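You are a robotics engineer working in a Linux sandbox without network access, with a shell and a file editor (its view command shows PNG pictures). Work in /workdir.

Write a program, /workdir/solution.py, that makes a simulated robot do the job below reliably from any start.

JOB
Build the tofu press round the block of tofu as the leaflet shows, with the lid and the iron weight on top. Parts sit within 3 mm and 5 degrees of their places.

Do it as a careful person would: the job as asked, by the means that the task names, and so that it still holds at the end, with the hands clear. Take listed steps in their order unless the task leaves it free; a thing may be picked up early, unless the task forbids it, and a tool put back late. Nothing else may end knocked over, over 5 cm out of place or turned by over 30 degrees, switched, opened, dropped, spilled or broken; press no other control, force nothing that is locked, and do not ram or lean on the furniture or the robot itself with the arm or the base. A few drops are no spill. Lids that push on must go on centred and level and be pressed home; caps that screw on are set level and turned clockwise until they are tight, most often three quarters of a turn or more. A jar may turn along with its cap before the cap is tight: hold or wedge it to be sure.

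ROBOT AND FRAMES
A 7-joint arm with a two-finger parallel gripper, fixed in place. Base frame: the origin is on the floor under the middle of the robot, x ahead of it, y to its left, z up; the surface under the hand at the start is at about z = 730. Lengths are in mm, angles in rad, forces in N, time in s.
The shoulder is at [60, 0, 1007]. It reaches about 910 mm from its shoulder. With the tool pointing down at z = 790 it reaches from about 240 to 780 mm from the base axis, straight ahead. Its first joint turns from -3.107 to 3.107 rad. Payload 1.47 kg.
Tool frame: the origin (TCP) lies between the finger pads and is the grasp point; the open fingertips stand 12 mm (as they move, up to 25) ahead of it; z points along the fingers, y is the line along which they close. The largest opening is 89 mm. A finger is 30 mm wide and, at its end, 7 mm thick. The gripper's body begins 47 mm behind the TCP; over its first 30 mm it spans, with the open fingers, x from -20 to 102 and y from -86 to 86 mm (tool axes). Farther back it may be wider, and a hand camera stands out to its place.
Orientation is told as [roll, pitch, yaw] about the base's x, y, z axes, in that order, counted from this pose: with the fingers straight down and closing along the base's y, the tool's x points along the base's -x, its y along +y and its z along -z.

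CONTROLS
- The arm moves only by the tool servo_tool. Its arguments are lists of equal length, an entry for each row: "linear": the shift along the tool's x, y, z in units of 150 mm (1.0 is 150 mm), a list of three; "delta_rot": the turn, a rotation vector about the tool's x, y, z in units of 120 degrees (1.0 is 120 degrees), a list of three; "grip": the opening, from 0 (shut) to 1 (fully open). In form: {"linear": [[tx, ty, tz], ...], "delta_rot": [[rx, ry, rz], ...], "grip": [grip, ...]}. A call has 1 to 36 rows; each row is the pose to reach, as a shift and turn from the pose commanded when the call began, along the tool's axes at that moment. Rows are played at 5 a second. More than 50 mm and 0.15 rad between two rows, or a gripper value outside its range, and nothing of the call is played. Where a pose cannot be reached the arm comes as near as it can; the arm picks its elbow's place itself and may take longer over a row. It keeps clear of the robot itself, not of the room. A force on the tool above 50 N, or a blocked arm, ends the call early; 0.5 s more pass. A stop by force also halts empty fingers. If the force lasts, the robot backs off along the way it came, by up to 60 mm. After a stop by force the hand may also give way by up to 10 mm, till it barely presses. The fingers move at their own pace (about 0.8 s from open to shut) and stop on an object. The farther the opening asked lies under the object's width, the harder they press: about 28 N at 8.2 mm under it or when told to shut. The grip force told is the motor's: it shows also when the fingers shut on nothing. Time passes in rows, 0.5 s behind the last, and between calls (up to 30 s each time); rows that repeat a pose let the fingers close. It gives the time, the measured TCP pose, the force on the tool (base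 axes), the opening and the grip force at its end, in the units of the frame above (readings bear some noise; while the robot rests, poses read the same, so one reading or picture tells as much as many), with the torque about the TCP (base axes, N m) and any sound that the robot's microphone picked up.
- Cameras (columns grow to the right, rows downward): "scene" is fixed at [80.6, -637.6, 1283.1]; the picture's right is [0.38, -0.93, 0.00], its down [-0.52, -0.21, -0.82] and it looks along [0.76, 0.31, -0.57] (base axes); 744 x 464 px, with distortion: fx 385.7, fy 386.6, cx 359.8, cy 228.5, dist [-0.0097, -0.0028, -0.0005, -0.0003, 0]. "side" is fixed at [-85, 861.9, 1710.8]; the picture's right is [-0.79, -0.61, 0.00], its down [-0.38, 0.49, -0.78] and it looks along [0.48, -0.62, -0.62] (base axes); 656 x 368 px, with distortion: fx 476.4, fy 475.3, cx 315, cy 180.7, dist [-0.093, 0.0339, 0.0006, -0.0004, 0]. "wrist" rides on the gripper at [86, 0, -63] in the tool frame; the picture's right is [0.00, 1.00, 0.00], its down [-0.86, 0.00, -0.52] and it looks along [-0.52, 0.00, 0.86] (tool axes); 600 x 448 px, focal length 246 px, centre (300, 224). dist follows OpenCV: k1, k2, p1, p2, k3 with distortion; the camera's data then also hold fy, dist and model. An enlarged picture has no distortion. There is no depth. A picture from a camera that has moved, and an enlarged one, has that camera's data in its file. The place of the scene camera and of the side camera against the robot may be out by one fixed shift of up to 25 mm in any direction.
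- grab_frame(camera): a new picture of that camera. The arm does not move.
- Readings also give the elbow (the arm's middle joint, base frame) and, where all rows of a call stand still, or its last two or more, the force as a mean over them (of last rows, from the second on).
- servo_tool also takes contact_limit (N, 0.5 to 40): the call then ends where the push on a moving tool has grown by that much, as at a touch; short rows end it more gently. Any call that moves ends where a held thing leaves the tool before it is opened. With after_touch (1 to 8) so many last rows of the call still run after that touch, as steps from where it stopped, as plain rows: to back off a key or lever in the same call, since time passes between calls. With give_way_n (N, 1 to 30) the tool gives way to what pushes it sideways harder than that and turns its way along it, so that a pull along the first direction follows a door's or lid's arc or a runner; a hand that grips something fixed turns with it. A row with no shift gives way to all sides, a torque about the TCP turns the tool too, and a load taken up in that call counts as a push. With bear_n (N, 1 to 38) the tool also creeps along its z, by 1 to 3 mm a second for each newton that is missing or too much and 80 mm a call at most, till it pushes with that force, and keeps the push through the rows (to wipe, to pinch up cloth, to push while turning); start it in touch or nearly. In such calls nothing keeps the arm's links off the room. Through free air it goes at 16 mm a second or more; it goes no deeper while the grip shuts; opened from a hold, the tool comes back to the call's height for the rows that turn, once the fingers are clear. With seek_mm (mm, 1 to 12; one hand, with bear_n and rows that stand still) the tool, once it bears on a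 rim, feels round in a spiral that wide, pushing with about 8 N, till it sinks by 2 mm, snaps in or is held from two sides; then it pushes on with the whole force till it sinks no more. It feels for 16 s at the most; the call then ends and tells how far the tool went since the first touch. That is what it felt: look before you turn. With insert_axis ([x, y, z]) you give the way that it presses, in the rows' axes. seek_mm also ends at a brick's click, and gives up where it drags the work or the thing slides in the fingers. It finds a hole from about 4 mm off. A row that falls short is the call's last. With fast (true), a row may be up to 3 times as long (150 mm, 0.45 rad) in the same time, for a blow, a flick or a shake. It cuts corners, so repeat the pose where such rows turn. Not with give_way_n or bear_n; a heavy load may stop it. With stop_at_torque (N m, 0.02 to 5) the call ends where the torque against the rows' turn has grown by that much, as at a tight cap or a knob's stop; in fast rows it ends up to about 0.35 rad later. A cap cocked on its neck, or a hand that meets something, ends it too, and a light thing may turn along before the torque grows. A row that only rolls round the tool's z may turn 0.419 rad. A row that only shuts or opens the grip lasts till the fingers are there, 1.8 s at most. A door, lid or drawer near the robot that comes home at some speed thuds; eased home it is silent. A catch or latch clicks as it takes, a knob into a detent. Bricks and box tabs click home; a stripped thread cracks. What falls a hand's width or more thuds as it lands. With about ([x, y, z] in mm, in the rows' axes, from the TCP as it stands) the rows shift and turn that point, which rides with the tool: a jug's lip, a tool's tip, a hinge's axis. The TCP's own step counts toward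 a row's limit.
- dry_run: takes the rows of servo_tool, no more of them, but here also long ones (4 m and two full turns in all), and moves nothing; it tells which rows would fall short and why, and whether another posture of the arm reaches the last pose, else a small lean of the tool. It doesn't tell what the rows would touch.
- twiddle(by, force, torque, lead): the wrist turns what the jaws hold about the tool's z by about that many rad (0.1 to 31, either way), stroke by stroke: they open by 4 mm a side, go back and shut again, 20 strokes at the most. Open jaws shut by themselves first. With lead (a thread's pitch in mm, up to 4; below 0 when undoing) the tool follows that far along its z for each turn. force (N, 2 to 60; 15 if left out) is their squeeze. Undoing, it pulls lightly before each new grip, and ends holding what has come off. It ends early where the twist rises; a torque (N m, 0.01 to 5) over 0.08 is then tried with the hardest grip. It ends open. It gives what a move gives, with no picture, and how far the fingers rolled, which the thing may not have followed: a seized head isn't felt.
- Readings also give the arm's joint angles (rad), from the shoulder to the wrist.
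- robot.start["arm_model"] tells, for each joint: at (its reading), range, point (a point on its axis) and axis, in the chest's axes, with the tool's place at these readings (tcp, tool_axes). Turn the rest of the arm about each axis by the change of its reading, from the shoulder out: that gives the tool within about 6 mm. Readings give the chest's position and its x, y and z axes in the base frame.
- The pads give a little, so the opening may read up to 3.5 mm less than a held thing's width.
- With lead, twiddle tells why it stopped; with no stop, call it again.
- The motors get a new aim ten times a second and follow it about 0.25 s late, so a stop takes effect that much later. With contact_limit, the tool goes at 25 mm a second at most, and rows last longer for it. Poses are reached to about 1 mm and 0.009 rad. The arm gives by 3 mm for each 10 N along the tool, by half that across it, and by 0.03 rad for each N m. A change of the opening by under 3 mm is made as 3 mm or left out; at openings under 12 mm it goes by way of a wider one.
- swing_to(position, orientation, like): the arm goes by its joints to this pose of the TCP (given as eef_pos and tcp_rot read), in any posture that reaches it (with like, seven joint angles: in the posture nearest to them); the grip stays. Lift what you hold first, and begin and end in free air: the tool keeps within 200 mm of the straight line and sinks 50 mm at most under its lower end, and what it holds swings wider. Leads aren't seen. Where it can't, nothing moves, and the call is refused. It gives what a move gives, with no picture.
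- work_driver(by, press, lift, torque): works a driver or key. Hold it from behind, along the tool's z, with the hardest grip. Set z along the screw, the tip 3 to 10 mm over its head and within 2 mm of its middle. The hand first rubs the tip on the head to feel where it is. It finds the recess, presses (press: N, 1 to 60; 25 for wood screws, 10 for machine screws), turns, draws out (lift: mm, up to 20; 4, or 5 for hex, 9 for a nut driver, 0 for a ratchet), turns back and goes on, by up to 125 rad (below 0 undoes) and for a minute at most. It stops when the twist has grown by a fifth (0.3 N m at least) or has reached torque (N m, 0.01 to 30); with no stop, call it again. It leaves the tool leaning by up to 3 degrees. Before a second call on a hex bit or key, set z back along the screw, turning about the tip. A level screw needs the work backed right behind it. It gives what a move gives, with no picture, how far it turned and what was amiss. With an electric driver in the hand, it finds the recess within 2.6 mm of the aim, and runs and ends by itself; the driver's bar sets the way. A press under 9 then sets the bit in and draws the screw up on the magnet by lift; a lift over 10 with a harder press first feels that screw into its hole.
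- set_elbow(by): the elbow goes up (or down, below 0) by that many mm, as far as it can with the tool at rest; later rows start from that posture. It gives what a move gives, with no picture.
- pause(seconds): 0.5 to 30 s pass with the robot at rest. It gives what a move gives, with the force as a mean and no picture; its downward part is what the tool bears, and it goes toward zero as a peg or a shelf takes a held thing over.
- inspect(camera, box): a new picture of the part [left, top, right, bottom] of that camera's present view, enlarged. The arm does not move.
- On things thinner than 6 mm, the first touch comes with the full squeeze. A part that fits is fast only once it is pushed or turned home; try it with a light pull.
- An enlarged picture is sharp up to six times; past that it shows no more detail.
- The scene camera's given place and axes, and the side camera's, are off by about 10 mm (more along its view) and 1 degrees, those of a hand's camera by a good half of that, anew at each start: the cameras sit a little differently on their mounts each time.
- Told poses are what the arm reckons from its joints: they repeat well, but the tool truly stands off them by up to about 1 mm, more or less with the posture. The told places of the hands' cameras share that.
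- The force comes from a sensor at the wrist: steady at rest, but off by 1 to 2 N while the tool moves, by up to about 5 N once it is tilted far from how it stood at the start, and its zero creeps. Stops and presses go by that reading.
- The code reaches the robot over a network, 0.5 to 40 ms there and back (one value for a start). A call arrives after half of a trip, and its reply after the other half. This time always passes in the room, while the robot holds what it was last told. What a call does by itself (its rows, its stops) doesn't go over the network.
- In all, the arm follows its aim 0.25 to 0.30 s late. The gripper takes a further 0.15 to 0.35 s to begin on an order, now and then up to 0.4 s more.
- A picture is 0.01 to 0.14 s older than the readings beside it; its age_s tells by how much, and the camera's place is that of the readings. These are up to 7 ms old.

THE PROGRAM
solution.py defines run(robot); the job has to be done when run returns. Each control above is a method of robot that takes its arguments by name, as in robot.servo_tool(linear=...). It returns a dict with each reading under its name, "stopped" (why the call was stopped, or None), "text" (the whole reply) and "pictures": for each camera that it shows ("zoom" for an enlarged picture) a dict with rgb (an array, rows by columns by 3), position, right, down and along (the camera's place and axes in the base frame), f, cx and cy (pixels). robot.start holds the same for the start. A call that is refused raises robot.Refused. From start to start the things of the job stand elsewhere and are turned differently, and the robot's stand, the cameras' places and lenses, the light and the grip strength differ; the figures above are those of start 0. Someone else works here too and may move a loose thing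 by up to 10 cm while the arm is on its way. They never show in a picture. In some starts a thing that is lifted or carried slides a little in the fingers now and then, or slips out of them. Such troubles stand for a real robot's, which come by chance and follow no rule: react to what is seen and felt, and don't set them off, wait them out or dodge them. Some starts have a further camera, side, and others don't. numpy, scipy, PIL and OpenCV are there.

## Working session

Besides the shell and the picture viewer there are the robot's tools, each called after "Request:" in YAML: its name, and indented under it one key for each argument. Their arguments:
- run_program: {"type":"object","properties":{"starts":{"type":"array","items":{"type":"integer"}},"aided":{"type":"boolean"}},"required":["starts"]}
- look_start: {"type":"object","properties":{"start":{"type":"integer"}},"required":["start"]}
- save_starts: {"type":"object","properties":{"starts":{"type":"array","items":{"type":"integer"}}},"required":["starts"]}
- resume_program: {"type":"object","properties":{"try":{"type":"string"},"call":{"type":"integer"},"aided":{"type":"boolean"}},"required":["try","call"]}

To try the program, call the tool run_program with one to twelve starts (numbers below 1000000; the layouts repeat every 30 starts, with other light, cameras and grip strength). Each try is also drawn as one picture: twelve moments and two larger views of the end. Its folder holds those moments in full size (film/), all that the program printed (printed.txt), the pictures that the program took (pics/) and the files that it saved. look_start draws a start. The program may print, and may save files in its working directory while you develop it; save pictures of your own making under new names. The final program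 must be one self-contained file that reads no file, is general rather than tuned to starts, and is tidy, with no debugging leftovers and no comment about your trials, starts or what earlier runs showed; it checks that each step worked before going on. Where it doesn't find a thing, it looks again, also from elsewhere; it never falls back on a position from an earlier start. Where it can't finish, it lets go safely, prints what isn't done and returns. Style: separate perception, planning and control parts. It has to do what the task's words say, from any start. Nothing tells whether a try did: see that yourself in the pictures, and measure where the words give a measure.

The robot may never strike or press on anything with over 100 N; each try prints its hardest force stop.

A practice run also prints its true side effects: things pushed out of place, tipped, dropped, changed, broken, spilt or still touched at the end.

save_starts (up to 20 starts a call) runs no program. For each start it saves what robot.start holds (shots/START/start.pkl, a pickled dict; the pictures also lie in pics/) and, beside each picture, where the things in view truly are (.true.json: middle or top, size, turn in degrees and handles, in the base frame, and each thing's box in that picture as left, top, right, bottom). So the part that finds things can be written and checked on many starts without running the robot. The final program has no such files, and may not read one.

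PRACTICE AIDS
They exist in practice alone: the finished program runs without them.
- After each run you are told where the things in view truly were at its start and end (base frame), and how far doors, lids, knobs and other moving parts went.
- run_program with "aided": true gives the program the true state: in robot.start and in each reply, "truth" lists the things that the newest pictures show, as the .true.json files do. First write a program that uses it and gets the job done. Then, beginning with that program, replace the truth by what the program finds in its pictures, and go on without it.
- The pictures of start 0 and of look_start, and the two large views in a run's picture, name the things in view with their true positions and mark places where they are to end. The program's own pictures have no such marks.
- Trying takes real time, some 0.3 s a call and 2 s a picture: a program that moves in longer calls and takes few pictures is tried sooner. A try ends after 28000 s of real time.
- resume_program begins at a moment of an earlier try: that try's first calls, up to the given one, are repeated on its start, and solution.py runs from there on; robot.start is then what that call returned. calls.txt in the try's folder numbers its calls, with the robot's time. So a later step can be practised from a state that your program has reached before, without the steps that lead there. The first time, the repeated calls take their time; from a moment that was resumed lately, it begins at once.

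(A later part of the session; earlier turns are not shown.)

```bash
cd /workdir; cat mk.sh; wc -l parts/*.py; ls; ls dev; cat dev/pick3.py; cat dev/drop.py
```

```text
#!/bin/bash
# mk.sh [final]
cd /workdir
python3 - "$@" <<'P'
import glob,sys
s='\n\n\n'.join(open(f).read().strip('\n') for f in sorted(glob.glob('parts/*.py')))+'\n'
if 'final' not in sys.argv: s+=open('dev/hook.py').read()
for a in sys.argv[1:]:
    if a!='final': s+=open(a).read()
compile(s,'solution.py','exec');open('solution.py','w').write(s)
P
   115 parts/10_geometry.py
   212 parts/20_models.py
   196 parts/30_fit.py
    57 parts/35_colour.py
   187 parts/40_find.py
   385 parts/45_scene.py
    93 parts/50_kin.py
   144 parts/55_grips.py
   257 parts/60_plan.py
   158 parts/70_arm.py
   459 parts/80_job.py
  2263 total
cl
dev
lg
mk.sh
mont.py
parts
parts_bak42
parts_old
pics
runs
shots
sm
solution.py
st.py
st2.py
start0
base0.py
bias.pkl
cal0.py
cal9.pkl
colours.pkl
cont.py
drop.py
e1.py
e2.py
e3.py
e4.py
e5.py
e6.py
e7.py
ed.py
fin.py
hook.py
last.py
lib.py
mkres.py
mkseat.py
model.py
mounts.pkl
nudge_test.py
over_test.py
pick1.py
pick2.py
pick3.py
rec.py
res_state.py
seat_state.py
seat_test.py
sf.py
survey.py
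t1.py
t10.py
t11.py
t12.py
t13.py
t14.py
t15.py
t16.py
t17.py
t18.py
t19.py
t2.py
t20.py
t21.py
t22.py
t23.py
t24.py
t25.py
t26.py
t27.py
t28.py
t3.py
t30.py
t4.py
t40.py
t41.py
t42.py
t43.py
t44.py
t45.py
t46.py
t5.py
t6.py
t7.py
t8.py
t9.py
tr.py
vis0.py
x1.py
def PICK():
    ks=[('tofu',0),('long board',1),('long board',2),('short board',3),('short board',4),('lid',5),('ring weight',6)]
    return {ks[_rng.integers(7)]:_rng.uniform(0.0,0.95)} if _rng.random()<.7 else {}

# ---- development only: forced drops
_rng=np.random.default_rng()
_DROPS=None
_go=Job.go
def _go_drop(self,target):
    global _DROPS
    if _DROPS is None: _DROPS=PICK()
    if self.holding and self.purpose==INSERT and sys._getframe(1).f_code.co_name=='insert':
        key=(self.part.name,len(self.scene.placed()))
        if key in _DROPS:
            share=_DROPS.pop(key);path=self.planner.route(self.arm.aim,target,self.arm.opening,self.part)
            n=int(len(path)*share)
            if n: self.follow(path[:n])
            print('FORCED DROP',key,round(share,2));L('! FORCED DROP',key,share)
            o=self.arm.opening;self.arm.opening=min(88,self.grip.width+25);self.arm.play(path[n:n+2] or [self.arm.aim]*2);self.arm.grip(o)
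            self.felt(None)
    return _go(self,target)
Job.go=_go_drop
```

```bash
cd /workdir; cat parts/10_geometry.py parts/20_models.py parts/30_fit.py
```

```text
"""Builds the tofu press as its leaflet shows.

Order: tofu on the slab's mark, long boards into the grooves, short boards
across them, lid on the tofu, ring weight over the lid's peg.

Sections: geometry, part models, perception, planning, control, the job.
Lengths are in mm and angles in rad. A pose is a 4 x 4 matrix.
"""
import contextlib
import functools
import itertools

import cv2
import numpy as np
from scipy import ndimage, optimize
from scipy.spatial.transform import Rotation

# =============================================================================
# Geometry
# =============================================================================

X, Y, Z = np.eye(3)
TOOL_DOWN = np.diag([-1.0, 1.0, -1.0])
TABLE_Z = 730.0
deg, inverse = np.radians, np.linalg.inv


def rotation(vector):
    return cv2.Rodrigues(np.asarray(vector, float))[0]


def rotvec(matrix):
    return Rotation.from_matrix(matrix[:3, :3]).as_rotvec()


def rigid(matrix=np.eye(3), place=(0, 0, 0)):
    pose = np.eye(4)
    pose[:3, :3] = matrix
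    pose[:3, 3] = place
    return pose


def shift(x=0.0, y=0.0, z=0.0):
    return rigid(place=(x, y, z))


def turn(axis, angle):
    return rigid(rotation(axis * angle))


def raised(pose, height):
    return shift(z=height) @ pose


def backed(tool, distance):
    return tool @ shift(z=-distance)


def about(point, motion):
    """The motion, made about a point instead of the origin."""
    return shift(*point) @ motion @ shift(*-np.asarray(point, float))


def level(x, y, z, yaw):
    return rigid(rotation(Z * yaw), (x, y, z))


def twist(step):
    return rigid(rotation(step[3:]), step[:3])


def untwist(pose):
    return np.r_[pose[:3, 3], rotvec(pose)]


def carry(pose, points):
    return np.asarray(points, float) @ pose[:3, :3].T + pose[:3, 3]


def unit(vectors):
    vectors = np.asarray(vectors, float)
    return vectors / np.maximum(np.linalg.norm(vectors, axis=-1, keepdims=True), 1e-9)


def dots(a, b):
    return np.sum(a * b, axis=-1)


def wrap(angle):
    return (angle + np.pi) % (2 * np.pi) - np.pi


def yaw_of(pose):
    return np.arctan2(pose[1, 0], pose[0, 0])


def tilt_of(pose):
    return np.arccos(np.clip(pose[2, 2], -1, 1))


def gap(a, b):
    """Distance and angle between two poses."""
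    step = untwist(inverse(a) @ b)
    return np.linalg.norm(step[:3]), np.linalg.norm(step[3:])


def box_distances(points, pose, half):
    """How far each point lies outside a box; below zero inside it."""
    beyond = np.abs((points - pose[:3, 3]) @ pose[:3, :3]) - half
    return np.linalg.norm(np.maximum(beyond, 0), axis=-1) + np.minimum(beyond.max(-1), 0)


def depth_inside(points, boxes):
    return -min(box_distances(points, *box).min() for box in boxes)


# =============================================================================
# Part models: the edges that a camera can see, and the solids that hide them
# =============================================================================

FULL_OPENING = 88.8
THICKNESS = 9.0
GROOVE_Y, GROOVE_DEPTH = 36.5, 8.0
SLOT_X, SLOT_WIDTH, SLOT_DEPTH = 62.5, 9.8, 35.0
SLAB_HEIGHT, TOFU_HEIGHT, LID_THICKNESS, RING_HEIGHT = 26.0, 48.0, 12.0, 30.0
PEG_RADIUS, PEG_HEIGHT, RING_RADIUS = 9.0, 58.0, 28.0
RACK_FLOOR = 8.0
NONE = np.zeros(3)
LEAFLET_UP = np.array([0, np.sin(deg(28)), np.cos(deg(28))])


class Shape:
    """A rigid part. Its origin is the middle of its top face, x is its long way.

    Each edge sample has a place, a tangent, the normals of the two faces that
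    meet there, the direction of its brighter side, a rounding radius, a weight
    for when it is an outline and for when both faces show, and a tone: whether
    the part is brighter (1) or darker (-1) than what lies behind it.
    """

    def __init__(self, name, length, width, height, tone=0):
        self.name = name
        self.size = np.array([length, width, height], float)
        self.thin_way = np.eye(3)[np.argmin(self.size)]
        self.tone = tone
        self.samples = np.zeros((0, 19))
        self.solids = []

    def add(self, points, tangents, first, second, radius, bright, outline, crease):
        count = len(points)
        columns = [np.broadcast_to(c, (count, 3)) for c in (points, tangents, first, second, bright)]
        columns += [np.full((count, 1), c) for c in (radius, outline, crease, self.tone)]
        self.samples = np.vstack([self.samples, np.hstack(columns)])

    def line(self, a, b, first, second, radius=0.0, bright=NONE, outline=1.0, crease=0.0, spacing=4.0):
        a, b = np.array(a, float), np.array(b, float)
        count = max(2, round(np.linalg.norm(b - a) / spacing))
        points = a + np.outer((np.arange(count) + 0.5) / count, b - a)
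        self.add(points, unit(b - a), first, second, radius, bright, outline, crease)

    def mark(self, a, b, bright, weight=1.0, spacing=4.0):
        self.line(a, b, Z, Z, bright=bright, crease=weight, spacing=spacing)

    def rim(self, radius, z, face, outward=1, bright=0, outline=1.0, crease=0.0, spacing=3.0):
        angles = np.linspace(0, 2 * np.pi, round(2 * np.pi * radius / spacing), endpoint=False)
        radial = np.c_[np.cos(angles), np.sin(angles), 0 * angles]
        self.add(radial * radius + Z * z, np.cross(Z, radial), face, radial * outward,
                 0.0, radial * bright, outline, crease)

    def barrel(self, radius, low, high, weight=1.0):
        for sx, sy in itertools.product((-1, 1), repeat=2):
            self.line(Z * low, Z * high, X * sx, Y * sy, radius, outline=weight)

    def solid(self, low, high):
        low, high = np.array(low, float), np.array(high, float)
        self.solids.append((shift(*(low + high) / 2), (high - low) / 2))

    def block(self, radius, crease=0.0, foot=1.0):
        """The twelve edges and the solid of the part's bounding box."""
        half, middle = self.size / 2, -Z * self.size[2] / 2
        axes = np.eye(3)
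        for i, j, k in ((0, 1, 2), (1, 0, 2), (2, 0, 1)):
            for sj, sk in itertools.product((-1, 1), repeat=2):
                centre = middle + axes[j] * sj * (half[j] - radius) + axes[k] * sk * (half[k] - radius)
                run = axes[i] * (half[i] - radius - 1)
                at_foot = k == 2 and sk < 0
                self.line(centre - run, centre + run, axes[j] * sj, axes[k] * sk, radius,
                          outline=foot if at_foot else 1.0, crease=crease)
        self.solid(middle - half, middle + half)
        return self

    def boxes(self, pose, grow=0.0):
        return [(pose @ place, half + grow) for place, half in self.solids]

    def corners(self, pose):
        signs = np.array(list(itertools.product((-1, 1), repeat=3)))
        return np.vstack([carry(place, signs * half) for place, half in self.boxes(pose)])

    def lying(self, attitude, height=0.0):
        """The pose of the part, turned like `attitude`, with its middle over the origin and its lowest corner at a height."""
        pose = rigid(attitude[:3, :3]) @ shift(z=self.size[2] / 2)
        return raised(pose, height - self.corners(pose)[:, 2].min())


def make_slab():
    slab = Shape("slab", 210, 140, SLAB_HEIGHT).block(radius=2.0, foot=0.3)
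    slab.samples[:, 16] *= 0.3
    for s in (-1, 1):
        for inner in (-1, 1):
            slab.mark((-50, s * 26 + 0.9 * inner, 0), (50, s * 26 + 0.9 * inner, 0), -Y * inner)
            slab.mark((s * 53 + 0.9 * inner, -23, 0), (s * 53 + 0.9 * inner, 23, 0), -X * inner, spacing=2.5)
            wall = s * GROOVE_Y + inner * 4.8
            slab.mark((-83, wall, -1.2), (83, wall, -1.2), Y * inner, 0.5)
        for y in (-GROOVE_Y, GROOVE_Y):
            slab.mark((s * 85.3, y - 3.5, -1.2), (s * 85.3, y + 3.5, -1.2), X * s, 0.5, spacing=2.0)
    return slab


def make_board(name, length, height, slot_x, slots_up):
    board = Shape(name, length, THICKNESS, height, tone=1)
    board.slot_x, board.slots_up = slot_x, slots_up
    end, face, bevel = length / 2, THICKNESS / 2, 2.0
    near, far = slot_x - SLOT_WIDTH / 2, slot_x + SLOT_WIDTH / 2
    out, mouth, back = (Z, 0.0, -height) if slots_up else (-Z, -height, 0.0)
    floor, throat = mouth - SLOT_DEPTH * out[2], mouth - bevel * out[2]

    def across(x, z, first, second, crease):
        board.line((x, 1 - face, z), (x, face - 1, z), first, second, crease=crease, spacing=1.0)

    for s in (-1, 1):
        y = s * face
        for a, b in ((-end, -far - bevel), (bevel - near, near - bevel), (far + bevel, end)):
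            board.line((a + 1, y, mouth), (b - 1, y, mouth), out, Y * s, crease=0.6 * slots_up)
        for e in (-1, 1):
            board.line((e * (near + 1), y, floor), (e * (far - 1), y, floor), out, Y * s, crease=0.3)
        board.line((1 - end, y, back), (end - 1, y, back), -out, Y * s, crease=0.6 * (not slots_up))
        across(s * end, 0, Z, X * s, 0.6)
        across(s * end, -height, -Z, X * s, 0.0)
        for e in (-1, 1):
            board.line((e * end, y, -1), (e * end, y, 1 - height), X * e, Y * s, crease=0.3)
        for x, side in ((s * near, s), (s * far, -s)):
            slope = unit(X * side + out)
            across(x - side * bevel, mouth, out, slope, 0.4)
            across(x, throat, slope, X * side, 0.6)
            for e in (-1, 1):
                board.line((x, e * face, throat), (x, e * face, floor + 2 * out[2]), X * side, Y * e, crease=0.3)
    for a, b in ((-end, -far), (-near, near), (far, end)):
        board.solid((a, -face, min(throat, back)), (b, face, max(throat, back)))
        board.solid((a + bevel * (a > -end), -face, -height), (b - bevel * (b < end), face, 0))
    board.solid((-end, -face, min(floor, back)), (end, face, max(floor, back)))
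    return board


def make_tofu(width=56.0):
    return Shape("tofu", 110, width, TOFU_HEIGHT, tone=1).block(radius=3.0, foot=0.7)


def make_lid():
    lid = Shape("lid", 113, 61, LID_THICKNESS, tone=1).block(radius=1.5, crease=0.0, foot=0.5)
    lid.tone = 0
    lid.barrel(PEG_RADIUS, 3, PEG_HEIGHT - 4, 0.5)
    lid.rim(PEG_RADIUS, PEG_HEIGHT - 2.5, Z, outline=0.5, crease=0.3, spacing=2.0)
    lid.rim(PEG_RADIUS - 2.5, PEG_HEIGHT, Z, outline=0.5, crease=0.3, spacing=2.0)
    lid.solid((-PEG_RADIUS + 1, -PEG_RADIUS + 1, 0), (PEG_RADIUS - 1, PEG_RADIUS - 1, PEG_HEIGHT - 2.5))
    return lid


def make_ring():
    ring = Shape("ring weight", 2 * RING_RADIUS, 2 * RING_RADIUS, RING_HEIGHT, tone=-1)
    ring.rim(RING_RADIUS, -1.0, Z, crease=0.3)
    ring.rim(RING_RADIUS, 1.0 - RING_HEIGHT, -Z, outline=0.4)
    ring.barrel(RING_RADIUS, 2 - RING_HEIGHT, -2, 0.6)
    ring.rim(12.0, 0.0, Z, outward=-1, bright=1, outline=0.3, crease=0.3)
    ring.solid((-20, -20, -RING_HEIGHT), (20, 20, 0))
    return ring


def make_leaflet():
    """A sheet that leans back; its origin is the middle of its lower edge."""
    leaflet = Shape("leaflet", 420, 193, 0, tone=1)
    leaflet.line((-208, 0, 2), (208, 0, 2), Z, Z, bright=Y, crease=1.0, spacing=8.0)
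    for s in (-1, 1):
        foot = np.array([s * 210, 0, 2])
        leaflet.line(foot, foot + 200 * LEAFLET_UP, Z, Z, bright=-X * s, crease=1.0, spacing=8.0)
    return leaflet


def joined(name, size, members):
    """One shape out of several (shape, pose) pairs."""
    whole = Shape(name, *size)
    for shape, pose in members:
        samples = shape.samples.copy()
        samples[:, :15] = (samples[:, :15].reshape(-1, 5, 3) @ pose[:3, :3].T).reshape(-1, 15)
        samples[:, :3] += pose[:3, 3]
        whole.samples = np.vstack([whole.samples, samples])
        whole.solids += shape.boxes(pose)
    return whole


SLAB = make_slab()
TOFU = make_tofu()
LONG = make_board("long board", 170, 78, SLOT_X, slots_up=True)
SHORT = make_board("short board", 122, 70, GROOVE_Y, slots_up=False)
LID = make_lid()
RING = make_ring()
RACK = Shape("rack", 180, 200, 20, tone=1).block(radius=0.5, foot=0.5)
RACK_PLACES = [(board, shift(0, y, RACK_FLOOR + board.size[2] - RACK.size[2]))
               for board, y in ((LONG, 78), (LONG, 26), (SHORT, -26), (SHORT, -78))]
LEAFLET = make_leaflet()
BOARDS = (LONG, SHORT)


def fingertip(opening):
    """How far the fingertips stand ahead of the TCP: they swing on 55 mm links."""
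    return np.sqrt(55.0 ** 2 - (35.5 - (FULL_OPENING - opening) / 2) ** 2) - 30.0


def finger_boxes(tool, opening, grow=0.0):
    """The fingers as boxes, which grow everywhere but at the pads."""
    tip, boxes = fingertip(opening), []
    for s in (-1, 1):
        for near, far, inner, outer in ((0, 14, 0, 7), (14, 42, 0, 14), (42, 90, 4, 34)):
            centre = (0, s * (opening + inner + outer + grow) / 2, tip - (near + far) / 2)
            half = (15 + grow, (outer - inner + grow) / 2, (far - near) / 2 + grow)
            boxes.append((tool @ shift(*centre), np.array(half)))
    return boxes


# =============================================================================
# Perception: fitting part models to the edges in hand camera pictures
# =============================================================================

NOMINAL_MOUNT = rigid(rotation(Z * deg(90)) @ rotation(X * deg(-31.13)), (86.2, 0.0, -62.5))
FIXED = 1e-5


class View:
    """A picture of the hand camera with the tool pose that it was taken from."""

    def __init__(self, picture, opening):
        axes = np.array([picture[k] for k in ("right", "down", "along")]).T
        told = rigid(Rotation.from_matrix(axes).as_matrix(), picture["position"])
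        self.tool = told @ inverse(NOMINAL_MOUNT)
        self.opening = opening
        self.f = picture["f"]
        self.centre = np.array([picture["cx"], picture["cy"]]) - 0.5
        self.rgb = np.asarray(picture["rgb"])
        self.size = np.array(self.rgb.shape[1::-1])
        self.blurs = {}
        self.tints = None
        self.load = []

    def covers(self, grow):
        """The boxes of the fingers, and of what they carry in a view of other things."""
        return finger_boxes(self.tool, self.opening, grow) + self.load

    def blurred(self, sigma):
        if sigma not in self.blurs:
            self.blurs[sigma] = cv2.GaussianBlur(self.rgb.astype(np.float32), (0, 0), sigma)
        return self.blurs[sigma]

    def project(self, mount, points):
        """Pixels and depths of points of the base frame."""
        local = carry(inverse(self.tool @ mount), points)
        depth = np.maximum(local[..., 2], 1e-3)
        return local[..., :2] / depth[..., None] * self.f + self.centre, depth

    def inside(self, pixels, margin=2):
        return np.all((pixels >= margin) & (pixels <= self.size - 1 - margin), axis=-1)

    def colours(self, pixels, sigma):
        grid = np.clip(pixels, -10, 5000).astype(np.float32)
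        return cv2.remap(self.blurred(sigma), grid[..., 0], grid[..., 1], cv2.INTER_LINEAR,
                         borderMode=cv2.BORDER_REPLICATE)


def hidden(points, eye, boxes):
    """Which points lie behind one of the boxes, as seen from the eye."""
    result = np.zeros(len(points), bool)
    for pose, half in boxes:
        local = (points - pose[:3, 3]) @ pose[:3, :3]
        ray = (eye - pose[:3, 3]) @ pose[:3, :3] - local
        ray[np.abs(ray) < 1e-9] = 1e-9
        a, b = (-half - local) / ray, (half - local) / ray
        enter, leave = np.minimum(a, b).max(1), np.maximum(a, b).min(1)
        result |= (enter < leave) & (leave > 0) & (enter < 1)
    return result


class Edges:
    """The samples of a shape that show in a view, and the picture's edges near each."""

    STEPS = 14
    CHOICES = 3

    def __init__(self, view, mount, shape, pose, blockers):
        self.view = view
        eye = (view.tool @ mount)[:3, 3]
        point, tangent, first, second, bright = (shape.samples[:, i:i + 3] for i in range(0, 15, 3))
        radius, as_outline, as_crease, tone = shape.samples[:, 15:].T
        sight = unit(carry(inverse(pose), eye) - point)
        shows_first, shows_second = dots(first, sight) > 0.07, dots(second, sight) > 0.07
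        outline = shows_first != shows_second
        weight = outline * as_outline + (shows_first & shows_second) * as_crease
        across = unit(np.cross(tangent, sight))
        across *= np.where(dots(across, first + second) < 0, -1, 1)[:, None]
        point = point + across * radius[:, None]
        bright = bright - across * (tone * (outline & ~bright.any(1)))[:, None]

        world = carry(pose, point)
        pixels, depth = view.project(mount, world)
        keep = (weight > 0) & (depth > 20) & view.inside(pixels, 4) & (np.abs(dots(tangent, sight)) < 0.97)
        boxes = shape.boxes(pose, -1.3) + view.covers(2.0) + list(blockers)
        keep[keep] = ~hidden(world[keep], eye, boxes)

        self.points, self.weight, self.pixels = point[keep], weight[keep], pixels[keep]
        self.scale = depth[keep] / view.f
        along = unit(view.project(mount, carry(pose, (point + 0.1 * tangent)[keep]))[0] - self.pixels)
        self.along, self.normal = along, along[:, ::-1] * (1, -1)
        lit = view.project(mount, carry(pose, (point + 0.1 * bright)[keep]))[0] - self.pixels
        self.polarity = np.sign(dots(lit, self.normal)) * bright[keep].any(1)

    def __len__(self):
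        return len(self.points)

    def search(self, reach):
        """Finds the strongest picture edges within reach (mm) across each sample."""
        span = np.maximum(reach / self.scale, 4.0)
        pace = span / self.STEPS
        sigma = min((0.8, 1.3, 2.0, 3.0), key=lambda s: abs(s - np.median(pace)))
        ticks = np.arange(-self.STEPS - 1, self.STEPS + 2)
        line = self.pixels[:, None] + self.normal[:, None] * (pace[:, None] * ticks)[..., None]
        side = self.along[:, None] * 2.0 * sigma
        profile = sum(self.view.colours(line + side * k, sigma) for k in (-1, 0, 1)) / 3
        slope = np.gradient(profile, axis=1) * (2.5 * np.hypot(sigma, 0.7) / pace)[:, None, None]
        contrast = np.linalg.norm(slope, axis=2) / (np.linalg.norm(profile, axis=2).mean(1, keepdims=True) + 25)
        wrong_way = slope[..., 0] * self.polarity[:, None] < 0
        contrast = np.where(wrong_way, 0.15 * contrast, contrast)
        before, here, after = contrast[:, :-2], contrast[:, 1:-1], contrast[:, 2:]
        peak = (here > before) & (here >= after) & self.view.inside(line[:, 1:-1])
        nudge = 0.5 * (before - after) / np.minimum(before - 2 * here + after, -1e-9)
        best = np.argsort(-here * peak, axis=1)[:, :self.CHOICES]
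        strength = np.take_along_axis(here * peak, best, 1)
        self.offsets = np.take_along_axis(ticks[1:-1] + np.clip(nudge, -1, 1), best, 1) * pace[:, None]
        self.trust = strength ** 2 / (strength ** 2 + 0.06 ** 2) * np.sqrt(strength / (strength[:, :1] + 1e-9))

    def misses(self, mount, pose, tolerance):
        """For each sample, the distance (mm) to its likeliest edge and how well that fits."""
        moved = dots(self.view.project(mount, carry(pose, self.points))[0] - self.pixels, self.normal)
        miss = (self.offsets - moved[:, None]) * self.scale[:, None]
        spread = np.maximum(tolerance, 0.8 * self.scale)[:, None]
        support = self.trust / (1 + (miss / spread) ** 2) ** 2
        best = np.argmax(support, axis=1)[:, None]
        return np.take_along_axis(miss, best, 1)[:, 0], np.take_along_axis(support, best, 1)[:, 0]

    def jacobian(self, mount, pose):
        """How the samples move across their edges (mm) with the part's and the mount's twist."""
        relative = inverse(self.view.tool @ mount) @ pose
        local = carry(relative, self.points)
        push = np.c_[self.normal, -dots(self.normal, local[:, :2]) / local[:, 2]]
        own = push @ relative[:3, :3]
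        return np.c_[own, np.cross(self.points, own), -push, -np.cross(local, push)]


class Fit:
    """A fitted pose.

    Its score is the share of the visible edges that were found, or less if those
    that fix it lengthways or sideways are missing.
    """

    def __init__(self, pose, mount, score, seen):
        self.pose, self.mount, self.score, self.seen = pose, mount, score, seen


def fit_shape(shape, guess, views, mount, freedom, blockers=(), reaches=(6, 3, 1.5, 1.5),
              mount_freedom=(FIXED,) * 6, anchor=None):
    """Refines a pose, and the camera mount if that is free, until model and pictures agree.

    Freedoms are the standard deviations of the twists about the anchor (or the guess).
    """
    stiffness = 1 / np.r_[freedom, mount_freedom] ** 2
    anchor = guess if anchor is None else anchor
    pose, first_mount, found = guess, mount, []
    for reach in reaches:
        found = [e for e in (Edges(v, mount, shape, pose, blockers) for v in views) if len(e) >= 6]
        if not found:
            return Fit(guess, first_mount, 0.0, 0.0)
        for edges in found:
            edges.search(reach)
        for tolerance in (0.7 * reach, 0.45 * reach, 0.3 * reach):
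            strain = np.r_[untwist(inverse(anchor) @ pose), untwist(inverse(first_mount) @ mount)]
            normal, pull = np.diag(stiffness), -stiffness * strain
            for edges in found:
                miss, support = edges.misses(mount, pose, tolerance)
                noise = 0.2 ** 2 + (0.4 * edges.scale) ** 2 + (0.15 * tolerance) ** 2
                jacobian = edges.jacobian(mount, pose)
                weighted = jacobian.T * (0.25 * edges.weight * support / noise)
                normal += weighted @ jacobian
                pull += weighted @ miss
            step = np.linalg.solve(normal, pull)
            pose, mount = pose @ twist(step[:6]), mount @ twist(step[6:])
    weights = np.vstack([e.weight[:, None] * np.c_[np.ones(len(e)), e.jacobian(mount, pose)[:, :2] ** 2] for e in found])
    shares = np.concatenate([e.misses(mount, pose, 1.2)[1] for e in found]) @ weights / (weights.sum(0) + 1e-9)
    return Fit(pose, mount, min(shares[0], 0.15 + shares[1:].min()), weights[:, 0].sum())


def hand_eye(views, sightings, guess):
    """The mount and the slab's level pose that explain where the slab seemed to be in each view.

    Returns them with the remaining error in mm.
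    """
    marks = np.array([(x, y, 0) for x in (-80, 80) for y in (-40, 40)])
    seen = [view.project(NOMINAL_MOUNT, carry(pose, marks))[0] for view, pose in zip(views, sightings)]
    spread = np.array([6, 6, 6, 0.008, 0.008, 0.008, 20, 20, 0.5, 0.1])

    def errors(x):
        mount, points = NOMINAL_MOUNT @ twist(x[:6]), carry(guess @ level(*x[6:]), marks)
        shown = [view.project(mount, points) for view in views]
        return np.ravel([(p - q) * depth[:, None] / v.f for (p, depth), q, v in zip(shown, seen, views)])

    x = optimize.least_squares(lambda x: np.r_[errors(x) / 0.4, x / spread], np.zeros(10), x_scale="jac").x
    return NOMINAL_MOUNT @ twist(x[:6]), guess @ level(*x[6:]), errors(x).std()
```

```bash
cd /workdir; cat parts/35_colour.py parts/40_find.py
```

```text
# =============================================================================
# Perception: colours
# =============================================================================

COARSE = 2


def log_colours(view):
    """A coarse picture of log brightness, redness and blueness."""
    red, green, blue = np.moveaxis(np.log(view.blurred(0.8)[::COARSE, ::COARSE] + 4), 2, 0)
    return np.dstack([green, red - green, blue - green])


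def table_mask(view, grey):
    """Where the green table top shows, judged against the slab's grey in a way that holds in warm and in cold light."""
    green = (log_colours(view) - grey) @ (0, 1, 0.5) < -0.14
    return cv2.erode(green.astype(np.float32), np.ones((3, 3)))


def tints(view, grey):
    """The log colours, each taken against the table top near it, so that the light there drops out."""
    if view.tints is None:
        colours, bare = log_colours(view), table_mask(view, grey)
        small = cv2.resize(np.dstack([colours * bare[..., None], bare]), None, fx=0.25, fy=0.25, interpolation=cv2.INTER_AREA)
        near = cv2.resize(sum(cv2.GaussianBlur(small, (0, 0), s) / s ** 2 for s in (2, 6, 20)), bare.shape[::-1])
        view.tints = colours - near[..., :3] / (near[..., 3:] + 1e-12)
    return view.tints


def looks_like_wood(bright, red, blue):
    return (bright > -0.95) & (red > 0.17) & (red < 0.48) & ((red - blue > 0.17) | (bright > 0.7))


def looks_right(shape, tint):
    """Whether a tint can be that of the part."""
    bright, red, blue = tint
    if shape is RING:
        return bright < -0.45
    if shape is TOFU:
        return 0.1 < red < 0.31 and -0.06 < red - blue < 0.35 and bright + 2 * (red - blue) > 0.38
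    return looks_like_wood(*tint)


def values_at(points, view, mount, image, blockers=()):
    """What a coarse picture holds at some points, a row for each; NaN where they do not show."""
    pixels, depth = view.project(mount, points)
    boxes = view.covers(3.0) + list(blockers)
    free = view.inside(pixels) & (depth > 20) & ~hidden(points, (view.tool @ mount)[:3, 3], boxes)
    column, row = np.round(pixels * free[:, None] / COARSE).astype(int).T
    return np.where(free[:, None], image[row, column].reshape(len(points), -1), np.nan)


def median_at(points, views, mount, images, blockers=()):
    """The median of what some coarse pictures hold at these points, or None if none of them shows."""
    seen = np.vstack([values_at(points, view, mount, image, blockers) for view, image in zip(views, images)])
    seen = seen[~np.isnan(seen[:, 0])]
    return np.median(seen, axis=0) if len(seen) else None

# =============================================================================
# Perception: searching the table for a part
# =============================================================================

WORK_AREA = ((220.0, 1000.0), (-620.0, 660.0))
RIGHT_LIMIT = -330.0


class TableMap:
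    """Edge directions of several views, laid onto level planes over the table."""

    CELL, LAYER = 2.5, 8.0
    DIRECTIONS = 24

    def __init__(self, views, mount, area=WORK_AREA):
        self.views, self.mount = views, mount
        self.xs, self.ys = (np.arange(low, high, self.CELL) for low, high in area)
        self.planes = {}

    def grid(self, z):
        return np.stack(np.meshgrid(self.xs, self.ys, [z], indexing="ij"), -1)[:, :, 0]

    def plane(self, z):
        """For each direction, how clearly the views show an edge that is brighter that way."""
        if z not in self.planes:
            grid = self.grid(z)
            total = np.zeros((self.DIRECTIONS,) + grid.shape[:2], np.float32)
            count = np.full(grid.shape[:2], 0.5, np.float32)
            for view in self.views:
                self.add_view(view, grid, total, count)
            self.planes[z] = (255 * total / count).astype(np.uint8)
        return self.planes[z]

    def add_view(self, view, grid, total, count):
        pixels, depth = view.project(self.mount, grid)
        eye = (view.tool @ self.mount)[:3, 3]
        steep = unit(eye - grid)[..., 2]
        valid = view.inside(pixels, 3) & (depth > 40) & (steep > 0.45)
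        coarse = grid[::4, ::4]
        covered = hidden(coarse.reshape(-1, 3), eye, view.covers(3.0))
        valid &= ~np.kron(covered.reshape(coarse.shape[:2]), np.ones((4, 4), bool))[:len(self.xs), :len(self.ys)]
        if not valid.any():
            return
        sigma = 0.8 if np.median(depth[valid]) / view.f > 0.4 * self.CELL else 2.0
        image = np.log(view.colours(pixels, sigma) + 15)
        dx, dy = (cv2.Sobel(image, cv2.CV_32F, j, 1 - j, scale=0.25) for j in (0, 1))
        power = np.sum(dx ** 2 + dy ** 2, axis=2)
        weight = (valid * steep ** 2).astype(np.float32)
        strength = power / (power + 0.15 ** 2)
        angle = np.arctan2(dy @ np.float32([1, 0.3, 0]), dx @ np.float32([1, 0.3, 0]))
        bins = np.round(angle * self.DIRECTIONS / (2 * np.pi)).astype(int) % self.DIRECTIONS
        layers = np.zeros_like(total)
        np.put_along_axis(layers, bins[None], (strength * valid)[None], 0)
        layers = np.maximum(layers, 0.8 * np.maximum(np.roll(layers, 1, 0), np.roll(layers, -1, 0)))
        for layer, sums in zip(layers, total):
            sums += cv2.GaussianBlur(cv2.dilate(layer, np.ones((2, 2))), (0, 0), 0.8) * weight
        count += weight

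    def bare_spots(self, table, grey, count=6):
        """The roomiest places within easy reach, where the green table top shows no edges, as (room, point)."""
        grid = self.grid(table)[::4, ::4]
        votes = np.hstack([values_at(grid.reshape(-1, 3), view, self.mount, table_mask(view, grey)) for view in self.views])
        green = np.nansum(votes, axis=1) > 0.5 * np.isfinite(votes).sum(1)
        green = ndimage.median_filter(green.reshape(grid.shape[:2]), 3)
        edges = ndimage.maximum_filter(self.plane(table).max(0), 4)[::4, ::4] > 70
        room = ndimage.distance_transform_edt(np.pad(green & ~edges, 1))[1:-1, 1:-1]
        room *= 4 * self.CELL * (np.abs(np.hypot(grid[..., 0], grid[..., 1]) - 510) < 110) * (grid[..., 1] > RIGHT_LIMIT)
        spots = []
        for _ in range(count):
            best = np.unravel_index(np.argmax(room), room.shape)
            spots.append((room[best], grid[best]))
            room = room * (np.linalg.norm(grid - grid[best], axis=2) > 110)
        return spots

    def candidates(self, shape, rest, sweep, count):
        """The best few poses of a shape that lies like `rest`, turned by up to `sweep`.

        The edges of its upper faces are matched, each on the plane nearest to it.
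        """
        point = carry(rest, shape.samples[:, :3])
        tangent, first, second, bright = (shape.samples[:, i:i + 3] @ rest[:3, :3].T for i in range(3, 15, 3))
        radius, tone = shape.samples[:, 15], shape.samples[:, 18]
        outward = unit(np.cross(Z, tangent))
        outward *= np.sign(dots(outward, first + second))[:, None]
        point = point + (outward + Z) * radius[:, None] * 0.8
        polar = bright.any(1) | (tone != 0)
        bright = np.where(bright.any(1)[:, None], bright, -outward * np.where(tone < 0, -1, 1)[:, None])
        z = TABLE_Z + 2 + np.round((point[:, 2] - TABLE_Z - 2) / self.LAYER) * self.LAYER
        usable = (np.maximum(first[:, 2], second[:, 2]) > 0.5) & (np.abs(tangent[:, 2]) < 0.6)
        usable &= np.hypot(bright[:, 0], bright[:, 1]) > 0.5
        usable[usable] = ~hidden(point[usable], rest[:3, 3] + 1000 * Z, shape.boxes(rest, -1.3))
        cells = np.round(np.c_[point[:, :2] / 8, bright[:, :2]])[usable]
        chosen = np.flatnonzero(usable)[np.unique(cells, axis=0, return_index=True)[1]]

        extent = np.hypot(point[chosen, 0], point[chosen, 1]).max()
        pad = int(extent / self.CELL) + 2
        planes = {h: np.pad(self.plane(h), ((0, 0), (pad, pad), (pad, pad))) for h in set(z[chosen])}
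        best = np.zeros((len(self.xs), len(self.ys)), np.uint32)
        best_yaw = np.zeros(best.shape)
        for yaw in np.linspace(0, sweep, max(1, int(sweep * extent / 5)), endpoint=False):
            spin = rotation(Z * yaw)
            steps = np.round(point[chosen] @ spin.T / self.CELL).astype(int) + pad
            facing = (np.arctan2(bright[chosen, 1], bright[chosen, 0]) + yaw) * self.DIRECTIONS / (2 * np.pi)
            score = np.zeros_like(best)
            for (i, j, _), k, n in zip(steps, np.round(facing).astype(int), chosen):
                for flip in (0,) if polar[n] else (0, self.DIRECTIONS // 2):
                    score += planes[z[n]][(k + flip) % self.DIRECTIONS, i:i + len(self.xs), j:j + len(self.ys)]
            best_yaw[score > best] = yaw
            best = np.maximum(best, score)
        peaks = np.argwhere((best == ndimage.maximum_filter(best, 13)) & (best > 0))
        peaks = sorted(map(tuple, peaks), key=lambda p: best[p], reverse=True)[:count]
        return [level(self.xs[i], self.ys[j], 0, best_yaw[i, j]) @ rest for i, j in peaks]


class WoodMap:
    """Where several views show bare wood that no known thing accounts for.

    It proposes poses for a wooden plate that may have fallen in any way.
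    """

    TRIES, KEPT, ROUNDS = 3000, 100, 14

    def __init__(self, table_map, grey, known):
        self.table_map, self.views, self.mount = table_map, table_map.views, table_map.mount
        self.votes = [self.pixel_votes(view, grey, known) for view in self.views]
        self.random = np.random.default_rng(0)

    def pixel_votes(self, view, grey, known):
        """1 for new wood, -1 for no wood, and 0 where the view cannot tell."""
        votes = np.where(looks_like_wood(*tints(view, grey).reshape(-1, 3).T), 1.0, -1.0)
        pixels = np.stack(np.meshgrid(*(np.arange(0, n, COARSE) for n in view.size)), -1)
        camera = view.tool @ self.mount
        rays = np.c_[(pixels.reshape(-1, 2) - view.centre) / view.f, np.ones(len(votes))] @ camera[:3, :3].T
        eye = camera[:3, 3]
        ground = eye + rays * ((TABLE_Z - eye[2]) / np.minimum(rays[:, 2], -0.01))[:, None]
        off_table = np.any([np.abs(ground[:, k] - np.mean(span)) > np.ptp(span) / 2 for k, span in enumerate(WORK_AREA)], 0)
        wood = np.flatnonzero(votes > 0)
        votes[wood[off_table[wood] | hidden(ground[wood], eye, known)]] = 0
        votes[hidden(ground, eye, view.covers(3.0))] = 0
        return np.pad(votes.reshape(pixels.shape[:2]), 1)

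    def point_votes(self, points):
        """For each view, its votes on these points, and the solid angle of a unit area there as a vector."""
        for view, votes in zip(self.views, self.votes):
            cells = np.clip(view.project(self.mount, points)[0] / COARSE + 1.5, 0, np.array(votes.shape[::-1]) - 1)
            column, row = np.moveaxis(cells.astype(int), -1, 0)
            sight = (view.tool @ self.mount)[:3, 3] - points
            yield (np.where(points[..., 2] > TABLE_Z - 4, votes[row, column], -1),
                   sight / np.linalg.norm(sight, axis=-1, keepdims=True) ** 3)

    def seeds(self, count):
        """The middles of the largest clouds of points that look like new wood from all sides."""
        grid = np.stack([self.table_map.grid(TABLE_Z + height)[::2, ::2] for height in range(5, 150, 10)])
        cloud = np.maximum(sum(votes for votes, _ in self.point_votes(grid)) - 1, 0)
        cloud = ndimage.gaussian_filter(cloud, (1.5, 4, 4), mode="constant")
        peaks = np.argwhere((cloud == ndimage.maximum_filter(cloud, (30, 13, 13))) & (cloud > 0.1 * cloud.max() + 0.01))
        return [grid[peak] for peak in sorted(map(tuple, peaks), key=lambda peak: -cloud[peak])[:count]]

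    def coverage(self, size, turns, middles):
        """For each pose of a plate, how much new wood its outline covers, less what it covers that is none."""
        points, normals = [], []
        for axis, side in itertools.product(range(3), (-1, 1)):
            counts = np.where(np.arange(3) == axis, 1, np.ceil(size / 16)).astype(int)
            cells = np.array(list(np.ndindex(*counts)))
            face = ((cells + self.random.random(cells.shape)) / counts - 0.5) * size
            face[:, axis] = side * size[axis] / 2
            points.append(face)
            normals.append(np.tile(np.eye(3)[axis] * side * size.prod() / size[axis] / len(face), (len(face), 1)))
        points, normals = (np.vstack(rows) @ turns.transpose(0, 2, 1) for rows in (points, normals))
        return sum((votes * np.maximum((normals * sight).sum(-1), 0)).sum(1)
                   for votes, sight in self.point_votes(points + middles[:, None]))

    def candidates(self, shape, count=3):
        """Poses found by random search round each seed, in ever smaller steps."""
        for seed in self.seeds(count):
            turns = Rotation.random(self.TRIES, self.random).as_matrix()
            middles = seed + self.random.normal(0, 12, (self.TRIES, 3))
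            for scale in 0.8 ** np.arange(self.ROUNDS):
                order = np.argsort(-self.coverage(shape.size, turns, middles))[:self.KEPT]
                best = rigid(turns[order[0]], middles[order[0]])
                parents = np.resize(order, self.TRIES // 2)
                steps = self.random.normal(0, scale, (len(parents), 6)) * (np.arange(len(parents)) >= self.KEPT)[:, None]
                turns = Rotation.from_rotvec(0.25 * steps[:, :3]).as_matrix() @ turns[parents]
                middles = middles[parents] + 12 * steps[:, 3:]
            for flip in (0, np.pi):
                yield best @ turn(X, flip) @ shift(z=shape.size[2] / 2)
```

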